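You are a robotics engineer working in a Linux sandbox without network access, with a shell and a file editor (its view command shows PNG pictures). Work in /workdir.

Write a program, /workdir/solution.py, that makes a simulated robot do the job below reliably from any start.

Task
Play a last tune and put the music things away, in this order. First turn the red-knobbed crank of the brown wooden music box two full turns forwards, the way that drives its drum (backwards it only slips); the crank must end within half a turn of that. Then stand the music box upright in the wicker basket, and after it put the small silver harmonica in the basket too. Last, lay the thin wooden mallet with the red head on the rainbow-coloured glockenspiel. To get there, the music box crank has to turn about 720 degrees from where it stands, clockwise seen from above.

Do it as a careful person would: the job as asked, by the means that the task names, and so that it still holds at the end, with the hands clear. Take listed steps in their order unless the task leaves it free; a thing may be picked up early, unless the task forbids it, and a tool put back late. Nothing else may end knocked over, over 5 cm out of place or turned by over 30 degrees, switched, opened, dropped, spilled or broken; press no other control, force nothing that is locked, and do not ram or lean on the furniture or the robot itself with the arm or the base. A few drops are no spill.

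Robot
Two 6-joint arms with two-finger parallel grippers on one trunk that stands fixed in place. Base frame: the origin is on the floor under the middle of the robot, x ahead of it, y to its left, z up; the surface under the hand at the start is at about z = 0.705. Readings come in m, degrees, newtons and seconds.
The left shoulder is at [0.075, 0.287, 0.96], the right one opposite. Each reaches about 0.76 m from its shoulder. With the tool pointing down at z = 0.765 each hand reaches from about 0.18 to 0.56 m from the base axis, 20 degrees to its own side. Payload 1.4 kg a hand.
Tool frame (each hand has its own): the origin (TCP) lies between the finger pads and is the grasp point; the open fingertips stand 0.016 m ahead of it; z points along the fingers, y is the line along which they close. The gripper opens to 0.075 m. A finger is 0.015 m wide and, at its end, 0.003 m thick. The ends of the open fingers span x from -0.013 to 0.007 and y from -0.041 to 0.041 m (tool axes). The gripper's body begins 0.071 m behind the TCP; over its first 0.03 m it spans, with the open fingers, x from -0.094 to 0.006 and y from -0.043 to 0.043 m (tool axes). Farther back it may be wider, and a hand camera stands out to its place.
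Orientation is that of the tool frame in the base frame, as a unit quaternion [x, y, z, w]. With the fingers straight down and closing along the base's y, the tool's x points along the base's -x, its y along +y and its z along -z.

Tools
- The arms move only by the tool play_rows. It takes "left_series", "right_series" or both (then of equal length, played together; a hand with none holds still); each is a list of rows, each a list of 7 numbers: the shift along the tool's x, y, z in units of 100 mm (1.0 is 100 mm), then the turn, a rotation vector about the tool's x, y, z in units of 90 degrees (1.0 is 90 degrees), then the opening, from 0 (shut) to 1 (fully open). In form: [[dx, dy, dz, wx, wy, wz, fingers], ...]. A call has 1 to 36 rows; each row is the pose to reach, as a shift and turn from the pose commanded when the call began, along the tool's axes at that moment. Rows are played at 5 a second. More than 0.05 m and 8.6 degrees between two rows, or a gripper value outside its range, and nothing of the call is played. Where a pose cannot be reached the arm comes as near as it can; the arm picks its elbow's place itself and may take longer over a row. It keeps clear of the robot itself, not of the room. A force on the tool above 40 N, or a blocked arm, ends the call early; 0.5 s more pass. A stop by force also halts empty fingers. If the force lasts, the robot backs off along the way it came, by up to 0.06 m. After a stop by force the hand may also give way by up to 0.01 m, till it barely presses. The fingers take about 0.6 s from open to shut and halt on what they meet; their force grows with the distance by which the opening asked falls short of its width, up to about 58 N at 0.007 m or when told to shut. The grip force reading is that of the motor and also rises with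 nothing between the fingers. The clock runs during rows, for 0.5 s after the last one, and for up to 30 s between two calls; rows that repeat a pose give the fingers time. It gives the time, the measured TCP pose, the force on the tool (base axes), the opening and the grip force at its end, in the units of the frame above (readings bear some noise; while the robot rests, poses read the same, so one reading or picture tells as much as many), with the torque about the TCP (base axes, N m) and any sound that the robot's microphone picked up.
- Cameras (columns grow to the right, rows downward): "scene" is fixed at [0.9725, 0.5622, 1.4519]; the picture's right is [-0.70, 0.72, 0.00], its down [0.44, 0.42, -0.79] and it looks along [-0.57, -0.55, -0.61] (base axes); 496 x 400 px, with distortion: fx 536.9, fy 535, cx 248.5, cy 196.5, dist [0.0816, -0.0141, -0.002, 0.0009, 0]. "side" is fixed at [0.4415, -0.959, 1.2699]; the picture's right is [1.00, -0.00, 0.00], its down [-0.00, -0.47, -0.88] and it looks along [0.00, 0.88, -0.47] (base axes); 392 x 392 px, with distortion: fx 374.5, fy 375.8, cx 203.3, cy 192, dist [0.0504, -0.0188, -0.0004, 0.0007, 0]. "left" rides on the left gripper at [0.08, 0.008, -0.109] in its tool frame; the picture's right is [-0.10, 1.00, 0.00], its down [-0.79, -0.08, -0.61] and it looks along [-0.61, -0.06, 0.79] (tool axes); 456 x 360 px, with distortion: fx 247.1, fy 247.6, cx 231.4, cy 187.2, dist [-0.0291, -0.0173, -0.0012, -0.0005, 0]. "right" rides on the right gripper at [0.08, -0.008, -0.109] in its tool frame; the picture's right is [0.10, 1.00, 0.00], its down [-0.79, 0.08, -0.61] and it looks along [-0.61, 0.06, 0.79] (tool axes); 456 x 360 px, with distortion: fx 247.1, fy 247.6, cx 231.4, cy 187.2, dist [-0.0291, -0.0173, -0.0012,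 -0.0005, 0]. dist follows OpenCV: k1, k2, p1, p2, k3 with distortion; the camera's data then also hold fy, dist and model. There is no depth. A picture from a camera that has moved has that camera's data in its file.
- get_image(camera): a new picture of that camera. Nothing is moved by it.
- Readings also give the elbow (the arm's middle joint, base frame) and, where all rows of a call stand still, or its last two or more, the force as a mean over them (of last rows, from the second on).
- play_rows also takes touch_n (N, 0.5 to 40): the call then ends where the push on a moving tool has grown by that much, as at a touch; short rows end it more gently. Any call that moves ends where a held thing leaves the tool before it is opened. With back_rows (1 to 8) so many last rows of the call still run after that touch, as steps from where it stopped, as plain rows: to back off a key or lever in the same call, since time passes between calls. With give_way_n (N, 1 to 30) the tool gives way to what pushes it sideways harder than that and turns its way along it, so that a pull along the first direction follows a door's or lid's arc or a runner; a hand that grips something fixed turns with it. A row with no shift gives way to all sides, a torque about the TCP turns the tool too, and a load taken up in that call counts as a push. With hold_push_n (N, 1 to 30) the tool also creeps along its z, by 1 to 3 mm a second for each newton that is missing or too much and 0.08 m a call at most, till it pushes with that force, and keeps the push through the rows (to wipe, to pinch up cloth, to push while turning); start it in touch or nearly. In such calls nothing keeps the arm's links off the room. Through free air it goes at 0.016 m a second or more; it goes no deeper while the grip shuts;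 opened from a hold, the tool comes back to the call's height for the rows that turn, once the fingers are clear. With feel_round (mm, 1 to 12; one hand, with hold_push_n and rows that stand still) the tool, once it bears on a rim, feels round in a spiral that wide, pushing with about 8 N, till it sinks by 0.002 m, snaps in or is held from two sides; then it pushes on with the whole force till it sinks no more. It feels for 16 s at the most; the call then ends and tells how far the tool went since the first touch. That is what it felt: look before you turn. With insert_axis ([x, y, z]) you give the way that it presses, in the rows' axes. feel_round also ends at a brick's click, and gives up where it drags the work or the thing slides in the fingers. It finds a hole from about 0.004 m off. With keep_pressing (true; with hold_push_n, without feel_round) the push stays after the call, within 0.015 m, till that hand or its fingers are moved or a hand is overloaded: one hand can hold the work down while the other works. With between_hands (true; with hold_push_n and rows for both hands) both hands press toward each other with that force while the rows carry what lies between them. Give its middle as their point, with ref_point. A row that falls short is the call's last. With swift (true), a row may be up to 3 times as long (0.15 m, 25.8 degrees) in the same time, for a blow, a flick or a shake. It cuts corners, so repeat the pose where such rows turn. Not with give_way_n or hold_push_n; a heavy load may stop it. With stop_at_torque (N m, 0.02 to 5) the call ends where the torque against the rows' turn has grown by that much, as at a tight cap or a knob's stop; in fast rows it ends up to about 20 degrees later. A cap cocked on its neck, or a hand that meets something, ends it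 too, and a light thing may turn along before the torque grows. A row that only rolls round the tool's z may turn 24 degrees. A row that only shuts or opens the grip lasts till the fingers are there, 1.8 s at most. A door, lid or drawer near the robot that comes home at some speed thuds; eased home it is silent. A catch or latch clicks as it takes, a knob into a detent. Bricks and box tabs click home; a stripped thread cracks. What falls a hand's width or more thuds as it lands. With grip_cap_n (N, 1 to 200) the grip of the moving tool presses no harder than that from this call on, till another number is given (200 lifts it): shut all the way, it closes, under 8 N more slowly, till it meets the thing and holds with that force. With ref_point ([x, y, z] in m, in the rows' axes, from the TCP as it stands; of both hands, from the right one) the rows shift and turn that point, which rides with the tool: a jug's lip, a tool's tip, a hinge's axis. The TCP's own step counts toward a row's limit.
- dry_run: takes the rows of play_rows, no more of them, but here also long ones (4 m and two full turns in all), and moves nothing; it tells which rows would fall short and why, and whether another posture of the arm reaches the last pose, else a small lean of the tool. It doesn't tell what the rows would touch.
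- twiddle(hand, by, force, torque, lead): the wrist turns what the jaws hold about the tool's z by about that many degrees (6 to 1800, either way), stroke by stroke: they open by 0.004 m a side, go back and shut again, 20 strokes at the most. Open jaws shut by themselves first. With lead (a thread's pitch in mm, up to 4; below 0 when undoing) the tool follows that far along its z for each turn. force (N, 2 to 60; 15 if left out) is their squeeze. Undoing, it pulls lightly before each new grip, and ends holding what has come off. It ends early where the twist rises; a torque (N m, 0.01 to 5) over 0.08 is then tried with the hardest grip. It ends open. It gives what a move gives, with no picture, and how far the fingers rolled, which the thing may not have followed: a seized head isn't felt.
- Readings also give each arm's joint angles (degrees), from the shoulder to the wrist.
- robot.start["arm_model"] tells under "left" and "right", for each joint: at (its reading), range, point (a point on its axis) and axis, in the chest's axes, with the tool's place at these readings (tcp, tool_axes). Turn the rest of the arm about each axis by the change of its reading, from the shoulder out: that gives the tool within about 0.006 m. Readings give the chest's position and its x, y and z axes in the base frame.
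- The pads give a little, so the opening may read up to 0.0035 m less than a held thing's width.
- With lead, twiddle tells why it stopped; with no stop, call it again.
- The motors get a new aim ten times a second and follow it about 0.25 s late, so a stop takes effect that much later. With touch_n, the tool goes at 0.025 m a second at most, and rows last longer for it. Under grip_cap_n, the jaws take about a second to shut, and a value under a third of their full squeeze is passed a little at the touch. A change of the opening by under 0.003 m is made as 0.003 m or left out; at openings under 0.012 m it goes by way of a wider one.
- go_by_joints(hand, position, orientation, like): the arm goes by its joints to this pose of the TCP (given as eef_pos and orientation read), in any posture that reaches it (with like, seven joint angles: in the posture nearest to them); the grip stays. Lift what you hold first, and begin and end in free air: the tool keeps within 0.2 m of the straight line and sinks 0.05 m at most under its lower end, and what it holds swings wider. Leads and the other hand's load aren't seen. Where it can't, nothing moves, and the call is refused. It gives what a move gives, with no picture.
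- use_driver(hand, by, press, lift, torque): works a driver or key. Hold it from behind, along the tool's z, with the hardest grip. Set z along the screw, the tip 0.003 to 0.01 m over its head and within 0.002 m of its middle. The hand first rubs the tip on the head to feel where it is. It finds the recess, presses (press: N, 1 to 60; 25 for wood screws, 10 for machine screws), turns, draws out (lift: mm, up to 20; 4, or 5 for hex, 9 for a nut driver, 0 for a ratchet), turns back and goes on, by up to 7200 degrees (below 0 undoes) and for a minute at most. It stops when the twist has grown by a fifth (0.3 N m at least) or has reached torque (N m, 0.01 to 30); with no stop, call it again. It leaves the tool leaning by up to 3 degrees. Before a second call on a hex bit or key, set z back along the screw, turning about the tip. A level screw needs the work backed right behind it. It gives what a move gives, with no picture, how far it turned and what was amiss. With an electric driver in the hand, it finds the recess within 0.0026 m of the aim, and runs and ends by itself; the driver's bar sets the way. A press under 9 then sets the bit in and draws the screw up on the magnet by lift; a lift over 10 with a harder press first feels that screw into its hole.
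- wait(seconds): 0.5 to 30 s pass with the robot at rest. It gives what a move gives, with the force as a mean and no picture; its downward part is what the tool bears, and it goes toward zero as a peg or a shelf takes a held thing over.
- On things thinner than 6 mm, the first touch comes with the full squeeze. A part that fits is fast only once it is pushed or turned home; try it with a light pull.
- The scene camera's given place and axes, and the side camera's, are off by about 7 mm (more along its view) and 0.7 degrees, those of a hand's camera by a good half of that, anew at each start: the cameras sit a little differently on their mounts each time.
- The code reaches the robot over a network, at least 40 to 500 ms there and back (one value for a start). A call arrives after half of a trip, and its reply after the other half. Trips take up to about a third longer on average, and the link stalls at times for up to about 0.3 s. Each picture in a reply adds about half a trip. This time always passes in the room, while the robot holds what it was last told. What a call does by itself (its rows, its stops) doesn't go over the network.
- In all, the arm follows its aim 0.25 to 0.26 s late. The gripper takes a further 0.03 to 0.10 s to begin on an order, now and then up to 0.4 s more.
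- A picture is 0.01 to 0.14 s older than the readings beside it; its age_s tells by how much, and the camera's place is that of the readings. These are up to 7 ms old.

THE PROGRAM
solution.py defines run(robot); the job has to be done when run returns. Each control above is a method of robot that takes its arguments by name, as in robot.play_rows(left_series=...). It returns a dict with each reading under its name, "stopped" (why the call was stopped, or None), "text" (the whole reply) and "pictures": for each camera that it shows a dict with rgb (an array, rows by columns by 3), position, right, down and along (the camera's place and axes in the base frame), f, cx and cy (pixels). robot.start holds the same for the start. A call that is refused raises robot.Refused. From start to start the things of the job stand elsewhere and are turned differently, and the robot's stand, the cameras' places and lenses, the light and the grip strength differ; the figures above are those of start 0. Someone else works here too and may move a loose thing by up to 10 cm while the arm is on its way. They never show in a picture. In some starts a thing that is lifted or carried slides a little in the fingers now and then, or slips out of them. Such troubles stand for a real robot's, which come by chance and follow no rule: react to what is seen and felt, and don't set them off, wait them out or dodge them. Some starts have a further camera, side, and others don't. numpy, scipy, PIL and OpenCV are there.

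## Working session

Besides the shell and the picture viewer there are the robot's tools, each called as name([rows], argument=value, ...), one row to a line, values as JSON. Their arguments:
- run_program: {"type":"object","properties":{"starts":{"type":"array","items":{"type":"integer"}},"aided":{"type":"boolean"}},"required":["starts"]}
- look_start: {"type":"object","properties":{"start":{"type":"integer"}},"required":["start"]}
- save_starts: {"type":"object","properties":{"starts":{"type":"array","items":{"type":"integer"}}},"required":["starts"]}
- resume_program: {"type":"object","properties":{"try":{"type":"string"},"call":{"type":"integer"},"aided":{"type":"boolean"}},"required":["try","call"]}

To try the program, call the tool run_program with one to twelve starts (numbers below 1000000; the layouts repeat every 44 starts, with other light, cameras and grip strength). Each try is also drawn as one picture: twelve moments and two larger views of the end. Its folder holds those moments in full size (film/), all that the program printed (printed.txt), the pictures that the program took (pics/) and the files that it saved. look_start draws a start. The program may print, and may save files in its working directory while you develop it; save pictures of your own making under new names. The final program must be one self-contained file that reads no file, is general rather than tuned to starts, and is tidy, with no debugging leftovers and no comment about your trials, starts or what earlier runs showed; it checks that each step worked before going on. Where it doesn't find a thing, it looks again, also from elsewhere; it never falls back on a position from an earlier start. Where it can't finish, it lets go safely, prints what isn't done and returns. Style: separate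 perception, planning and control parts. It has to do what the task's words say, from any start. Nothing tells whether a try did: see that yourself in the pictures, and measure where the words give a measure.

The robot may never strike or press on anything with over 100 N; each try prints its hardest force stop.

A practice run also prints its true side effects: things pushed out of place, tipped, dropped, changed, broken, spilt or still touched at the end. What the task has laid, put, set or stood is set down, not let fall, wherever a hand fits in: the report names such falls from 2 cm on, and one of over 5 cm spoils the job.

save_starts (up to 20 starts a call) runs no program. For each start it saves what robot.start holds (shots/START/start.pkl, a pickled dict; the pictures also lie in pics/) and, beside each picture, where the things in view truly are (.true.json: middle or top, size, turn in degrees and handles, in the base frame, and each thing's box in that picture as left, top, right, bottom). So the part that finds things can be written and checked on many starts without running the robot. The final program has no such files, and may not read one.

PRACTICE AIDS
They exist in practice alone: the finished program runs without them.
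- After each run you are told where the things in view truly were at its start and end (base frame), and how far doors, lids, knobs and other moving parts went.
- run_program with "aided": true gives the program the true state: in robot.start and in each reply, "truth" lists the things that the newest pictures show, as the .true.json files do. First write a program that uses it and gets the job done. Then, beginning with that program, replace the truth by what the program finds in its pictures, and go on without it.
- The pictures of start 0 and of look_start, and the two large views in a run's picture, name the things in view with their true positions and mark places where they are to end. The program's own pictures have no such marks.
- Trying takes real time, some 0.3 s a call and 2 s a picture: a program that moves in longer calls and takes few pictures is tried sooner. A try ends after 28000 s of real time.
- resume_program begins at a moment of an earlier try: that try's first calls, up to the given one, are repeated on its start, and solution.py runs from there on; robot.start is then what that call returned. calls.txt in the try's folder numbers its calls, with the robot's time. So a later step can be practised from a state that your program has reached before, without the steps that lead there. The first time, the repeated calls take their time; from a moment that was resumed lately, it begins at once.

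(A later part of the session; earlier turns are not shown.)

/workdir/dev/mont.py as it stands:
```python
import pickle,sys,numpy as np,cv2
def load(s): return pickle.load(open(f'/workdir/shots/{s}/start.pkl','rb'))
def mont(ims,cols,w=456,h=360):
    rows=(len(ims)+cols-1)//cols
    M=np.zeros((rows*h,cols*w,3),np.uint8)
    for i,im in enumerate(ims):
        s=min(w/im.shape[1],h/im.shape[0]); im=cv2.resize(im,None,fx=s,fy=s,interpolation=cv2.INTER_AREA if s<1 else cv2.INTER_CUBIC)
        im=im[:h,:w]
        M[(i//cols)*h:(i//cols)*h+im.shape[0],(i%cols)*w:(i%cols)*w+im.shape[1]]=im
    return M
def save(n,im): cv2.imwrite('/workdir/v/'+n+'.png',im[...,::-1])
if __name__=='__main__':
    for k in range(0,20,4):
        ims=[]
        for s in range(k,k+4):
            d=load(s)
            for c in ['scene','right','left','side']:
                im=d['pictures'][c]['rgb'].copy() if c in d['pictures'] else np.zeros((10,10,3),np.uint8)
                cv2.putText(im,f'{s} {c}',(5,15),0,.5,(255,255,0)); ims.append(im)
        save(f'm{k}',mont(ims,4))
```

```bash
cd /workdir; cat > dev/common.py <<'E'
import json,glob,pickle,numpy as np,cv2,sys
sys.path.insert(0,'/workdir/dev'); sys.path.insert(0,'/workdir')
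from mont import load,mont,save
def truth(s):
    T={}
    for f in glob.glob(f'/workdir/shots/{s}/pics/*.true.json'):
        for t in json.load(open(f))['things']: T[t['name']]=t
    return T
def tcam(s,c): return {t['name']:t for t in json.load(open(f'/workdir/shots/{s}/pics/000_{c}.true.json'))['things']}
E
python3 - <<'E'
import sys; sys.path.insert(0,'dev')
from common import *
ims=[]
for s in range(60):
    d=load(s)
    for c in d['pictures']:
        T=tcam(s,c)
        if 'music box' in T:
            b=T['music box']['box']; cx=(b[0]+b[2])//2; cy=(b[1]+b[3])//2; sz=max(b[2]-b[0],b[3]-b[1])
            im=d['pictures'][c]['rgb']; r=int(sz*0.8)
            if cx-r>0 and cy-r>0 and cx+r<im.shape[1] and cy+r<im.shape[0]:
                ims.append((sz*(1.5 if c in('scene','side') else 1),im[cy-r:cy+r,cx-r:cx+r]))
ims.sort(key=lambda a:-a[0])
save('box',mont([(np.clip(i[1]*1.5,0,255)).astype(np.uint8) for i in ims[:12]],4,400,400))
for s in range(44):
    T=truth(s)
    f=lambda n:(f"{T[n]['centre'][0]:.2f} {T[n]['centre'][1]:5.2f} {T[n]['yaw']:5.0f}" if n in T else '-'*16)
    print(f'{s:2d}','|box',f('music box'),'|bas',f('wicker basket'),'|har',f('harmonica'),'|mal',f('glockenspiel mallet'),'|glo',f('toy glockenspiel'),T['music box']['foot_top_z'], np.round(load(s)['right_eef_pos'],2),np.round(load(s)['left_eef_pos'],2))
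E
```

```text
Traceback (most recent call last):
  File "<stdin>", line 9, in <module>
KeyError: 'box'
```

View /workdir/v/box.png

```text
The path /workdir/v/box.png does not exist. Please provide a valid path.
```

```bash
cd /workdir; python3 - <<'E'
import sys; sys.path.insert(0,'dev')
from common import *
ims=[]
for s in range(60):
    d=load(s)
    for c in d['pictures']:
        T=tcam(s,c)
        if 'music box' in T and 'box' in T['music box']:
            b=T['music box']['box']; cx=(b[0]+b[2])//2; cy=(b[1]+b[3])//2; sz=max(b[2]-b[0],b[3]-b[1])
            im=d['pictures'][c]['rgb']; r=int(sz*0.8)
            if cx-r>0 and cy-r>0 and cx+r<im.shape[1] and cy+r<im.shape[0]:
                ims.append((sz*(1.5 if c in('scene','side') else 1),im[cy-r:cy+r,cx-r:cx+r]))
ims.sort(key=lambda a:-a[0])
save('box',mont([(np.clip(i[1]*1.5,0,255)).astype(np.uint8) for i in ims[:12]],4,400,400))
for s in range(44):
    T=truth(s)
    f=lambda n:(f"{T[n]['centre'][0]:.2f} {T[n]['centre'][1]:5.2f} {T[n]['yaw']:5.0f}" if n in T else '-'*16)
    print(f'{s:2d}','|box',f('music box'),'|bas',f('wicker basket'),'|har',f('harmonica'),'|mal',f('glockenspiel mallet'),'|glo',f('toy glockenspiel'),T['music box']['foot_top_z'], np.round(load(s)['right_eef_pos'],2),np.round(load(s)['left_eef_pos'],2))
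E
```

```text
 0 |box 0.34 -0.15    56 |bas 0.57  0.17    49 |har 0.26  0.15   -14 |mal 0.32 -0.41   100 |glo 0.46 -0.38   -90 [0.705, 0.783] [ 0.32 -0.24  1.03] [0.26 0.09 1.03]
 1 |box 0.64 -0.02    90 |bas 0.82  0.28   -26 |har 0.37  0.31   146 |mal 0.51 -0.15    70 |glo 0.66 -0.24   -90 [0.705, 0.783] [ 0.4  -0.3   0.88] [0.29 0.15 1.03]
 2 |box 0.46  0.17    92 |bas 0.60  0.43     0 |har 0.38  0.49    78 |mal 0.42 -0.15   -74 |glo 0.56 -0.10   -90 [0.705, 0.783] [ 0.4  -0.3   0.88] [0.3  0.38 1.03]
 3 |box 0.47 -0.07  -153 |bas 0.65  0.26    71 |har 0.35  0.29  -154 |mal 0.29 -0.16    92 |glo 0.49 -0.28   -73 [0.705, 0.783] [ 0.26 -0.46  1.02] [0.3  0.14 1.03]
 4 |box 0.55  0.01  -124 |bas 0.58  0.32    -8 |har 0.33  0.26   -94 |mal 0.41 -0.16    82 |glo 0.57 -0.21    83 [0.705, 0.783] [ 0.4  -0.3   0.88] [0.28 0.17 1.03]
 5 |box 0.45 -0.03   -11 |bas 0.65  0.27   -93 |har 0.32  0.24   -96 |mal 0.34 -0.30    52 |glo 0.51 -0.29   -90 [0.705, 0.783] [ 0.25 -0.11  1.03] [0.26 0.09 1.03]
 6 |box 0.49 -0.00    -6 |bas 0.59  0.36   -80 |har 0.30  0.41   -96 |mal 0.31 -0.01  -109 |glo 0.52 -0.26   -68 [0.705, 0.783] [ 0.26 -0.08  1.03] [0.32 0.23 1.03]
 7 |box 0.46 -0.24  -127 |bas 0.58  0.25   -15 |har 0.27 -0.02   159 |mal 0.27 -0.33   134 |glo 0.44 -0.45   -81 [0.705, 0.783] [ 0.28 -0.27  1.03] [0.3  0.3  1.03]
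 8 |box 0.57 -0.15   115 |bas 0.69  0.21   -75 |har 0.37  0.14   -80 |mal 0.42 -0.25   -82 |glo 0.56 -0.43   -66 [0.705, 0.783] [ 0.3  -0.15  1.03] [0.25 0.11 1.03]
 9 |box 0.50 -0.24  -165 |bas 0.74  0.16   -80 |har 0.40  0.04   -95 |mal 0.34 -0.24    73 |glo 0.56 -0.46    61 [0.705, 0.783] [ 0.31 -0.24  1.03] [0.31 0.3  1.03]
10 |box 0.62 -0.02    90 |bas 0.69  0.37    96 |har 0.35  0.22   -68 |mal 0.42 -0.27   130 |glo 0.64 -0.24   -90 [0.705, 0.783] [ 0.26 -0.09  1.03] [0.29 0.16 1.03]
11 |box 0.45 -0.20    55 |bas 0.53  0.21  -161 |har 0.29 -0.06   -68 |mal 0.36 -0.44   132 |glo 0.51 -0.47   -90 [0.705, 0.783] [ 0.27 -0.19  1.03] [0.31 0.3  1.03]
12 |box 0.48 -0.05    87 |bas 0.68  0.23   -18 |har 0.32  0.19  -115 |mal 0.41 -0.38    44 |glo 0.58 -0.34   -90 [0.705, 0.783] [ 0.25 -0.11  1.03] [0.26 0.1  1.03]
13 |box 0.30 -0.00    92 |bas 0.51  0.23    89 |har 0.28  0.13  -159 |mal 0.24 -0.24    95 |glo 0.47 -0.21    95 [0.705, 0.783] [ 0.26 -0.07  1.03] [0.29 0.17 1.03]
14 |box 0.47 -0.07    59 |bas 0.69  0.26    10 |har 0.38  0.18   -17 |mal 0.35 -0.38    92 |glo 0.56 -0.29   -90 [0.705, 0.783] [ 0.3  -0.15  1.03] [0.29 0.17 1.03]
15 |box 0.46  0.12  -117 |bas 0.50  0.41     0 |har 0.25  0.38  -177 |mal 0.27 -0.15   130 |glo 0.45 -0.13   -75 [0.705, 0.783] [ 0.4  -0.3   0.88] [0.32 0.3  1.03]
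16 |box 0.45 -0.16  -143 |bas 0.62  0.20   135 |har 0.31  0.17   146 |mal 0.32 -0.45   -82 |glo 0.50 -0.38   -99 [0.705, 0.783] [ 0.32 -0.29  1.03] [0.31 0.3  1.03]
17 |box 0.34  0.05    11 |bas 0.57  0.28   -89 |har 0.26  0.33  -111 |mal 0.24 -0.19    86 |glo 0.43 -0.30  -100 [0.705, 0.783] [ 0.26 -0.07  1.03] [0.27 0.19 1.03]
18 |box 0.45  0.14   -49 |bas 0.50  0.44     0 |har 0.23  0.42    78 |mal 0.30 -0.07    41 |glo 0.46 -0.10   -90 [0.705, 0.783] [ 0.4  -0.3   0.88] [0.26 0.3  1.03]
19 |box 0.48 -0.09   -18 |bas 0.56  0.20    73 |har 0.30  0.13  -169 |mal 0.39 -0.42    91 |glo 0.50 -0.45   -75 [0.705, 0.783] [ 0.32 -0.24  1.03] [0.31 0.3  1.03]
20 |box 0.42 -0.23    22 |bas 0.56  0.21    89 |har 0.32 -0.09   113 |mal 0.34 -0.45   -88 |glo 0.46 -0.49   -74 [0.705, 0.783] [ 0.32 -0.24  1.03] [0.31 0.3  1.03]
21 |box 0.57 -0.09    65 |bas 0.70  0.27    92 |har 0.37  0.23    65 |mal 0.41 -0.20    71 |glo 0.56 -0.32   -90 [0.705, 0.783] [ 0.26 -0.08  1.03] [0.3  0.16 1.03]
22 |box 0.48 -0.10   180 |bas 0.60  0.16    86 |har 0.31  0.22  -107 |mal 0.29 -0.27   102 |glo 0.52 -0.39    87 [0.705, 0.783] [ 0.28 -0.17  1.03] [0.26 0.09 1.03]
23 |box 0.63 -0.07    90 |bas 0.62  0.36     8 |har 0.36  0.13   -44 |mal 0.40 -0.25   -19 |glo 0.65 -0.29   -90 [0.705, 0.783] [ 0.27 -0.44  1.02] [0.28 0.18 1.03]
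24 |box 0.62 -0.12    90 |bas 0.74  0.24   167 |har 0.42  0.20    58 |mal 0.46 -0.43   117 |glo 0.64 -0.34   -90 [0.705, 0.783] [ 0.26 -0.47  1.02] [0.25 0.12 1.03]
25 |box 0.37 -0.19  -137 |bas 0.55  0.09    -3 |har 0.30  0.12    39 |mal 0.23 -0.35   -96 |glo 0.45 -0.49   110 [0.705, 0.783] [ 0.27 -0.28  1.03] [0.31 0.3  1.03]
26 |box 0.49  0.09   -88 |bas 0.64  0.36   -90 |har 0.39  0.30    15 |mal 0.44 -0.12   -81 |glo 0.55 -0.15    91 [0.705, 0.783] [ 0.26 -0.08  1.03] [0.28 0.18 1.03]
27 |box 0.48 -0.24   136 |bas 0.65  0.10    24 |har 0.36  0.10   -62 |mal 0.30 -0.32    73 |glo 0.49 -0.50    74 [0.705, 0.783] [ 0.32 -0.28  1.03] [0.3  0.3  1.03]
28 |box 0.38 -0.14  -151 |bas 0.56  0.23   -41 |har 0.28  0.06    95 |mal 0.38 -0.36    75 |glo 0.51 -0.45   -90 [0.705, 0.783] [ 0.27 -0.19  1.03] [0.31 0.3  1.02]
29 |box 0.39  0.01   104 |bas 0.61  0.33   163 |har 0.24  0.32    85 |mal 0.30 -0.15   -89 |glo 0.46 -0.22  -105 [0.705, 0.783] [ 0.4  -0.3   0.88] [0.28 0.27 1.03]
30 |box 0.50 -0.20   -68 |bas 0.61  0.11    -3 |har 0.35  0.10   -38 |mal 0.36 -0.20  -117 |glo 0.52 -0.44  -114 [0.705, 0.783] [ 0.3  -0.26  1.03] [0.31 0.3  1.03]
31 |box 0.39 -0.11  -173 |bas 0.64  0.15    25 |har 0.28  0.02    86 |mal 0.35 -0.39    73 |glo 0.51 -0.40    87 [0.705, 0.783] [ 0.3  -0.25  1.03] [0.31 0.3  1.03]
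32 |box 0.40  0.01   -79 |bas 0.67  0.22    68 |har 0.30  0.17   -74 |mal 0.34 -0.38   107 |glo 0.51 -0.32    79 [0.705, 0.783] [ 0.25 -0.12  1.03] [0.31 0.3  1.02]
33 |box 0.37 -0.07   177 |bas 0.66  0.27   -66 |har 0.34  0.14    13 |mal 0.35 -0.36  -104 |glo 0.51 -0.27   -90 [0.705, 0.783] [ 0.25 -0.1   1.03] [0.26 0.07 1.03]
34 |box 0.48  0.01  -158 |bas 0.67  0.30    73 |har 0.35  0.29  -105 |mal 0.45 -0.33   -59 |glo 0.60 -0.24   -90 [0.705, 0.783] [ 0.26 -0.09  1.03] [0.25 0.12 1.03]
35 |box 0.36 -0.04   148 |bas 0.64  0.30   126 |har 0.30  0.20    72 |mal 0.37 -0.28   117 |glo 0.52 -0.25    94 [0.705, 0.783] [ 0.25 -0.11  1.03] [0.29 0.16 1.03]
36 |box 0.49 -0.27  -162 |bas 0.57  0.20   177 |har 0.39 -0.12    19 |mal 0.32 -0.41   118 |glo 0.47 -0.47   -82 [0.705, 0.783] [ 0.29 -0.31  1.03] [0.31 0.3  1.03]
37 |box 0.45  0.20   -46 |bas 0.55  0.48     0 |har 0.30  0.35    83 |mal 0.33 -0.14    78 |glo 0.50 -0.13   118 [0.705, 0.783] [ 0.4  -0.3   0.88] [0.3  0.26 1.03]
38 |box 0.47 -0.04   147 |bas 0.69  0.26  -104 |har 0.34  0.08  -106 |mal 0.41 -0.43     9 |glo 0.61 -0.34   -90 [0.705, 0.783] [ 0.25 -0.11  1.03] [0.25 0.11 1.03]
39 |box 0.46  0.19    15 |bas 0.50  0.41     0 |har 0.28  0.23    39 |mal 0.29 -0.21   118 |glo 0.45 -0.07    82 [0.705, 0.783] [ 0.4  -0.3   0.88] [0.29 0.26 1.03]
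40 |box 0.61 -0.12    90 |bas 0.80  0.20  -176 |har 0.51  0.06   140 |mal 0.41 -0.28  -167 |glo 0.63 -0.34   -90 [0.705, 0.783] [ 0.29 -0.17  1.03] [0.27 0.07 1.03]
41 |box 0.48 -0.25   -86 |bas 0.62  0.07   173 |har 0.34  0.16    -8 |mal 0.33 -0.42    50 |glo 0.52 -0.48  -105 [0.705, 0.783] [ 0.32 -0.34  1.03] [0.31 0.3  1.03]
42 |box 0.43  0.03   -39 |bas 0.67  0.33    11 |har 0.29  0.21   -79 |mal 0.38 -0.18    73 |glo 0.52 -0.18   -80 [0.705, 0.783] [ 0.25 -0.1   1.03] [0.27 0.19 1.03]
43 |box 0.59 -0.07    90 |bas 0.74  0.31  -151 |har 0.42  0.12   164 |mal 0.43 -0.25   -69 |glo 0.61 -0.29   -90 [0.705, 0.783] [ 0.26 -0.09  1.03] [0.29 0.17 1.03]
```

View /workdir/v/box.png

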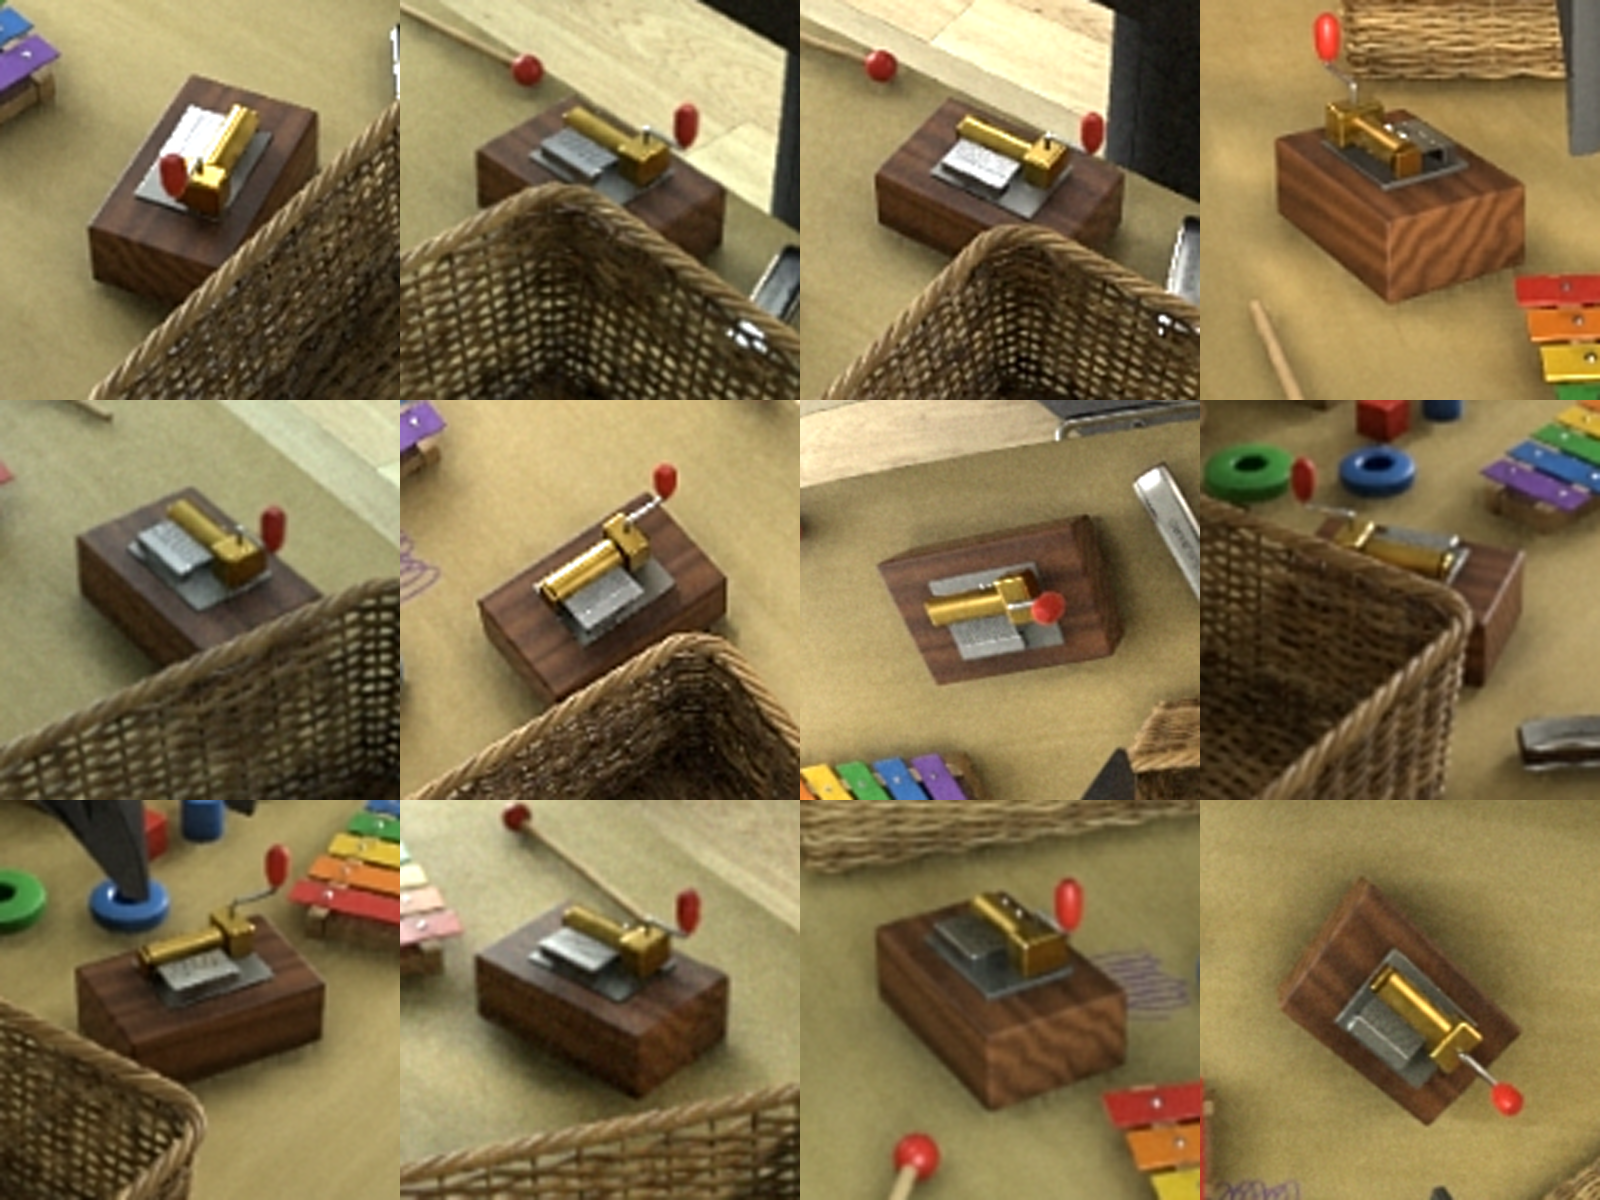

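```bash
cd /workdir; cat > dev/base0.py <<'E'
import numpy as np, pickle, time
from scipy.spatial.transform import Rotation as Rot

def pose(R, p):
    T = np.eye(4); T[:3, :3] = R; T[:3, 3] = p; return T
def down(yaw=0., tilt=0., roll=0.):
    """yaw about vertical, tilt about tool y (fingers outward, positive)"""
    return (Rot.from_euler('z', yaw, degrees=True) * Rot.from_euler('y', 180 - tilt, degrees=True) * Rot.from_euler('x', roll, degrees=True)).as_matrix()
class Rig:
    def __init__(s, robot):
        s.r = robot; s.last = robot.start; s.log = []
        s.cmd = {h: s.meas(h) for h in ('left', 'right')}
        s.grip = {'left': 1., 'right': 1.}
    def meas(s, h):
        return pose(Rot.from_quat(s.last[h + '_orientation']).as_matrix(), s.last[h + '_eef_pos'])
    def rec(s, tag, r):
        if 'left_eef_pos' in r: s.last = r
        d = {k: v for k, v in r.items() if k != 'pictures'}
        d['tag'] = tag; d['cmd'] = {h: v.copy() for h, v in s.cmd.items()}
        s.log.append(d); return d
    def path(s, h, Ts, grip=None, **kw):
        for i in range(0, len(Ts), 36):
            T0 = s.cmd[h]; rows = []
            if grip is not None: s.grip[h] = grip
            for T in Ts[i:i + 36]:
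                D = np.linalg.inv(T0) @ T
                rows.append([float(v) for v in list(D[:3, 3] * 10) + list(Rot.from_matrix(D[:3, :3]).as_rotvec(degrees=True) / 90) + [s.grip[h]]])
            r = s.r.play_rows(**{h + '_series': rows}, **kw)
            s.cmd[h] = Ts[i:i + 36][-1].copy()
            s.rec('move', r)
            if r['stopped']:
                print('STOP', r['stopped']); s.cmd[h] = s.meas(h); break
        return r
    def move(s, h, T, grip=None, step=0.03, astep=7., hold=1, **kw):
        T0 = s.cmd[h]
        rv = Rot.from_matrix(T0[:3, :3].T @ T[:3, :3]).as_rotvec()
        n = int(max(1, np.ceil(np.linalg.norm(T[:3, 3] - T0[:3, 3]) / step), np.ceil(np.degrees(np.linalg.norm(rv)) / astep)))
        Ts = [pose(T0[:3, :3] @ Rot.from_rotvec(rv * k / n).as_matrix(), T0[:3, 3] + (T[:3, 3] - T0[:3, 3]) * k / n) for k in range(1, n + 1)]
        return s.path(h, Ts + [T] * hold, grip, **kw)
    def pic(s, c, tag=''):
        r = s.r.get_image(camera=c)
        d = s.rec('pic ' + tag, r); d['pic'] = r['pictures'][c]; d['cam'] = c; d['state'] = {k: v for k, v in s.last.items() if k != 'pictures'}
        return r
    def show(s, h, tag=''):
        M = s.meas(h); C = s.cmd[h]
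        print(tag, 't', s.last['time'], 'meas', M[:3, 3].round(4), 'err mm', ((M[:3, 3] - C[:3, 3]) * 1000).round(1), 'deg', Rot.from_matrix(M[:3, :3] @ C[:3, :3].T).as_rotvec(degrees=True).round(1), 'q', s.last[h + '_joint angles'], 'F', s.last[h + '_wrist_force'], 'w', s.last[h + '_gripper_width'], s.last[h + '_grasp_force'])
    def dump(s):
        pickle.dump(s.log, open('log.pkl', 'wb'))
E
cat > dev/e1.py <<'E'
def run(robot):
    g = Rig(robot)
    t=time.time()
    print([a for a in dir(robot) if not a.startswith('_')])
    print(robot.start.keys())
    r = g.move('left', pose(down(0), [0.28, 0.33, 1.0]))
    print(r['text'], r.keys(), list(r['pictures']), time.time()-t)
    r = g.pic('right'); print(r['text'], r.keys(), time.time()-t)
    r = robot.dry_run(right_series=[[-4,0,1,0,0,0,1]]); print(r['text'], r.keys())
    c = np.array([0.341, -0.149])
    for yaw, tilt, z, off in [(0,0,0.90,0.02),(0,0,0.85,0.0),(56,0,0.86,0.0),(100,0,0.86,0.),(-34,0,0.86,0.),(-80,0,0.86,0.),(-34,-20,0.86,0.03),(0,30,0.87,0.08),(56,25,0.86,0.06)]:
        p = c + off*np.array([np.cos(np.radians(yaw)), np.sin(np.radians(yaw))])
        r = g.move('right', pose(down(yaw, tilt), [p[0], p[1], z])); g.show('right', (yaw, tilt))
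        print(r['text'][:300].split('time')[0], time.time()-t)
        g.pic('right'); g.pic('side')
    g.dump()
E
cat dev/base0.py dev/e1.py > solution.py
```

```text
(no output)
```

run_program(starts=[0], aided=true)

```text
start 0: the program ran to its end; ended at 26 s after 30 calls; force stops 0; side effects: none; picture: runs/004_start0/film.png
truly, at the start (base frame, m): music box crank middle [0.365, -0.095, 0.812], turned to -0.0 degrees (shut 0.0, open 360.0); music box middle [0.341, -0.149, 0.744], turned 56.0 degrees; basket top [0.569, 0.172, 0.713], turned 49.0 degrees; harmonica middle [0.26, 0.149, 0.715], turned -14.0 degrees; wicker basket middle [0.569, 0.172, 0.77], turned 49.0 degrees; glockenspiel mallet middle [0.318, -0.415, 0.713], turned 100.0 degrees; toy glockenspiel middle [0.46, -0.384, 0.718], turned -90.0 degrees; music box drum middle [0.328, -0.149, 0.769], turned to 0.0 degrees (shut 0.0, open 360.0); blue stacking ring middle [0.585, -0.214, 0.714], turned -90.0 degrees; blue cylinder block middle [0.608, -0.337, 0.724], turned -73.0 degrees; red cube block middle [0.63, -0.284, 0.721], turned -90.0 degrees
truly, at the end (base frame, m): music box crank middle [0.365, -0.095, 0.812], turned to -0.0 degrees (shut 0.0, open 360.0); music box middle [0.341, -0.149, 0.744], turned 56.0 degrees; basket top [0.569, 0.172, 0.713], turned 49.0 degrees; harmonica middle [0.26, 0.149, 0.715], turned -14.0 degrees; wicker basket middle [0.569, 0.172, 0.77], turned 49.0 degrees; glockenspiel mallet middle [0.318, -0.415, 0.713], turned 100.0 degrees; toy glockenspiel middle [0.46, -0.384, 0.718], turned -90.0 degrees; music box drum middle [0.328, -0.149, 0.769], turned to 0.0 degrees (shut 0.0, open 360.0); blue stacking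 ring middle [0.585, -0.214, 0.714], turned -90.0 degrees; green stacking ring middle [0.665, -0.159, 0.714], turned -90.0 degrees; left birch drawer middle [0.381, 0.094, 0.591], slid to 0.0 (shut 0.0, open 0.304); red cube block middle [0.63, -0.284, 0.721], turned -90.0 degrees; middle birch drawer middle [0.381, -0.328, 0.591], slid to 0.0 (shut 0.0, open 0.304); blue cylinder block middle [0.608, -0.337, 0.724], turned -73.0 degrees; yellow triangle block middle [0.635, -0.387, 0.724], turned -56.0 degrees; green hexagon block middle [0.608, -0.443, 0.724], turned -39.0 degrees
truly, parts that move: music box crank turns from 0 (shut) to 360 (open) degrees: -0 at the start, -0 to -0 on the way, -0 at the end; music box drum turns from 0 (shut) to 360 (open) degrees: 0 at the start, 0 to 0 on the way, 0 at the end; middle birch drawer slides from 0 (shut) to 304 (open) mm: 0 at the start, 0 to 0 on the way, 0 at the end; left birch drawer slides from 0 (shut) to 304 (open) mm: 0 at the start, 0 to 0 on the way, 0 at the end
['stopped', 'text', 'time', 'left_eef_pos', 'left_orientation', 'left_wrist_force', 'left_wrist_torque', 'left_gripper_width', 'left_grasp_force', 'left_joint angles', 'left_elbow', 'right_eef_pos', 'right_orientation', 'right_wrist_force', 'right_wrist_torque', 'right_gripper_width', 'right_grasp_force', 'right_joint angles', 'right_elbow', "left joints allow a turn about the tool's z of", 'chest position', 'chest axes', 'truth', 'pictures']) [] 2.22824764251709
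taken dict_keys(['stopped', 'text', 'taken', 'truth', 'pictures']) 2.967512369155884
right hand would fall short: row 1 (row 1: joint 4 at its end (1 is at the shoulder); short by 0.319 m and 0.0 degrees; no clear posture reaches the last pose from here) dict_keys(['stopped', 'text', 'right hand would fall short', 'truth', 'pictures'])
(0, 0) t 4.7 meas [ 0.3595 -0.1484  0.9039] err mm [-1.5  0.6  3.9] deg [ 0.3  0.2 -0.1] q [23.7, 24.5, 0.0, 92.1, 63.4, 89.6, 23.7] F [-3.2, -1.7, 0.2] w 0.0749 0.1
 4.984392404556274
(0, 0) t 6.0 meas [ 0.3439 -0.1479  0.8537] err mm [2.9 1.1 3.7] deg [ 0.6 -0.5 -0.1] q [24.7, 24.5, 0.0, 104.0, 50.8, 89.6, 24.8] F [1.9, 0.8, 2.0] w 0.0749 0.0
 7.552634000778198
(56, 0) t 8.6 meas [ 0.3428 -0.1498  0.8575] err mm [ 1.8 -0.8 -2.5] deg [ 0.1  0.3 -0.5] q [31.1, 24.7, 0.0, 102.9, 52.6, 89.7, -24.4] F [5.9, 4.6, 0.6] w 0.0749 0.1
 11.202549934387207
(100, 0) t 10.9 meas [ 0.3409 -0.1499  0.8579] err mm [-0.1 -0.9 -2.1] deg [-0.5  0.5 -0.3] q [35.3, 20.1, 0.0, 109.5, 51.1, 90.0, -64.4] F [3.8, 2.0, -1.2] w 0.0749 0.1
 14.821539163589478
(-34, 0) t 15.9 meas [ 0.3408 -0.1481  0.8577] err mm [-0.2  0.9 -2.3] deg [-0.2  0.5  0.5] q [21.9, 21.5, 0.0, 107.6, 51.5, 90.0, 55.4] F [3.5, 0.9, -0.8] w 0.0749 0.1
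 20.588542461395264
(-80, 0) t 18.2 meas [ 0.3407 -0.1484  0.8582] err mm [-0.3  0.6 -1.8] deg [-0.3  0.5  0.4] q [20.6, 14.8, 0.0, 116.6, 49.3, 90.1, 100.2] F [3.5, 1.0, -0.3] w 0.0749 0.1
 24.133695602416992
(-34, -20) t 20.8 meas [ 0.3652 -0.1653  0.8616] err mm [-0.7  0.5  1.6] deg [-0.1 -0.4  0.1] q [11.8, 37.0, 0.0, 89.1, 67.9, 76.1, 44.0] F [-1.0, -0.1, -0.9] w 0.0749 0.1
 27.67552876472473
(0, 30) t 23.5 meas [ 0.4199 -0.1503  0.8675] err mm [-1.1 -1.3 -2.5] deg [ 0.1  0.6 -0.4] q [25.3, 15.7, 0.0, 114.9, 22.4, 102.3, 22.8] F [-1.0, -1.6, -0.4] w 0.0749 0.0
 31.510355234146118
(56, 25) t 26.2 meas [ 0.3753 -0.1015  0.8604] err mm [ 0.7 -2.2  0.4] deg [ 0.1 -0.4 -0.6] q [30.2, 15.6, 0.0, 115.7, 25.5, 79.6, -23.1] F [-2.4, -2.7, 0.7] w 0.0749 0.1
 35.50089621543884
```

```bash
cd /workdir; ls runs/004_start0 runs/004_start0/pics | head -30; head -c 3500 runs/004_start0/printed.txt; head -8 runs/004_start0/calls.txt
cat >> dev/common.py <<'E'
def runlog(run):
    f=glob.glob(f'/workdir/runs/{run}*/**/log.pkl',recursive=True)[0]
    return pickle.load(open(f,'rb'))
def bright(im,g=None):
    g=g or 200/np.percentile(im,98)
    return np.clip(im*g,0,255).astype(np.uint8)
E
python3 - <<'E'
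import sys; sys.path.insert(0,'dev')
from common import *
L=runlog('004')
ims=[bright(d['pic']['rgb']) for d in L if d.get('cam')=='right'][1:]
save('a',mont(ims,3,608,480))
ims=[bright(d['pic']['rgb']) for d in L if d.get('cam')=='side']
save('b',mont([i[0:280,20:300] for i in ims],3,560,560))
E
```

```text
runs/004_start0:
calls.txt
film
film.png
log.pkl
pics
printed.txt
solution.py

runs/004_start0/pics:
000_left.json
000_left.png
000_right.json
000_right.png
000_scene.json
000_scene.png
000_side.json
000_side.png
002_right.json
002_right.png
005_right.json
005_right.png
006_side.json
006_side.png
009_right.json
009_right.png
010_side.json
010_side.png
012_right.json
012_right.png
['Refused', 'start']
dict_keys(['stopped', 'text', 'time', 'left_eef_pos', 'left_orientation', 'left_wrist_force', 'left_wrist_torque', 'left_gripper_width', 'left_grasp_force', 'left_joint angles', 'left_elbow', 'right_eef_pos', 'right_orientation', 'right_wrist_force', 'right_wrist_torque', 'right_gripper_width', 'right_grasp_force', 'right_joint angles', 'right_elbow', 'chest position', 'chest axes', 'truth', 'pictures', 'arm_model'])
time: 2.6
left_eef_pos: [0.2775, 0.3308, 1.0012]
left_orientation: [-0.002, 1.0, 0.005, 0.003]
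left_wrist_force: [-0.2, -1.7, 1.0]
left_wrist_torque: [0.05, 0.01, 0.05]
left_gripper_width: 0.0749
left_grasp_force: 0.1
left_joint angles: [-6.3, -2.2, 0.0, 101.8, 79.9, 90.6, -6.1]
left_elbow: [0.07, 0.301, 1.224]
right_eef_pos: [0.3151, -0.2373, 1.0265]
right_orientation: [0.001, 1.0, 0.003, 0.001]
right_wrist_force: [0.0, -0.4, 0.4]
right_wrist_torque: [0.0, -0.02, 0.01]
right_gripper_width: 0.0749
right_grasp_force: 0.0
right_joint angles: [11.6, 8.0, 0.0, 85.4, 86.4, 89.6, 11.7]
right_elbow: [0.116, -0.2889, 1.2211]
left joints allow a turn about the tool's z of: [120.0, -130.0]
chest position: [-0.0, 0.0002, 0.9601]
chest axes: [[1.0, 0.0, 0.0], [0.0, 1.0, 0.0], [0.0, 0.0, 1.0]] dict_keys(['stopped', 'text', 'time', 'left_eef_pos', 'left_orientation', 'left_wrist_force', 'left_wrist_torque', 'left_gripper_width', 'left_grasp_force', 'left_joint angles', 'left_elbow', 'right_eef_pos', 'right_orientation', 'right_wrist_force', 'right_wrist_torque', 'right_gripper_width', 'right_grasp_force', 'right_joint angles', 'right_elbow', "left joints allow a turn about the tool's z of", 'chest position', 'chest axes', 'truth', 'pictures']) [] 2.22824764251709
taken dict_keys(['stopped', 'text', 'taken', 'truth', 'pictures']) 2.967512369155884
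right hand would fall short: row 1 (row 1: joint 4 at its end (1 is at the shoulder); short by 0.319 m and 0.0 degrees; no clear posture reaches the last pose from here) dict_keys(['stopped', 'text', 'right hand would fall short', 'truth', 'pictures'])
(0, 0) t 4.7 meas [ 0.3595 -0.1484  0.9039] err mm [-1.5  0.6  3.9] deg [ 0.3  0.2 -0.1] q [23.7, 24.5, 0.0, 92.1, 63.4, 89.6, 23.7] F [-3.2, -1.7, 0.2] w 0.0749 0.1
 4.984392404556274
(0, 0) t 6.0 meas [ 0.3439 -0.1479  0.8537] err mm [2.9 1.1 3.7] deg [ 0.6 -0.5 -0.1] q [24.7, 24.5, 0.0, 104.0, 50.8, 89.6, 24.8] F [1.9, 0.8, 2.0] w 0.0749 0.0
 7.552634000778198
(56, 0) t 8.6 meas [ 0.3428 -0.1498  0.8575] err mm [ 1.8 -0.8 -2.5] deg [ 0.1  0.3 -0.5] q [31.1, 24.7, 0.0, 102.9, 52.6, 89.7, -24.4] F [5.9, 4.6, 0.6] w 0.0749 0.1
 11.202549934387207
(100, 0) t 10.9 meas [ 0.3409 -0.1499  0.8579] err mm [-0.1 -0.9 -2.1] deg [-0.5  0.5 -0.3] q [35.3, 20.1, 0.0, 109.5, 51.1, 90.0, -64.4] F [3.8, 2.0, -1.2] w 0.0749 0.1
 14.821539163589478
(-34, 0) t 15.9 meas [ 0.3408 -0.1481  0.8577] err mm [-0.2  0.9 -2.3] deg [-0.2  0.5  0.5] q [21.9, 21.5, 0.0, 107.6, 51.5, 90.0, 55.4] F [3.5, 0.9, -0.8] w 0.0749 0.1
 20.588542461395264
(-80, 0) t 18.2 meas [ 0.3407 -0.1484  0.8582] err mm [-0.3  0.6 -1.8] deg [-0.3  0.5  0.4] q [20.6, 14.8, 0.0, 116.6, 49.3, 90.1, 100.2] F [3.5, 1.0, -0.3] w 0.0749 0.1
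 24.133695602416992
(-34, -20) t 20.8 meas [ 0.3652 -0.1653  0.8616] err mm [-0.7  0.5  1.6] deg [-0.1 -0.4  0.1] q [11.8, 37.0, 0.0, 89.1, 67.9, 76.1, 44.0] F [-1.0, -0.1, -0.9] w 0.0749 0.1
 27.67552876472473
(0, 30) t 23.5 meas [ 0.4199 -0.1503  0.8675] err mm [-1.1 -1.3 -2.5] deg [ 0.1  0.6 -0.4] q [25.3, 15.7, 0.0, 114.9, 22.4, 102.3, 22.8] 1 2.6 s play_rows
2 2.6 s get_image
3 2.7 s dry_run
4 4.7 s play_rows
5 4.7 s get_image
6 4.8 s get_image
7 6.0 s play_rows
8 6.0 s get_image
```

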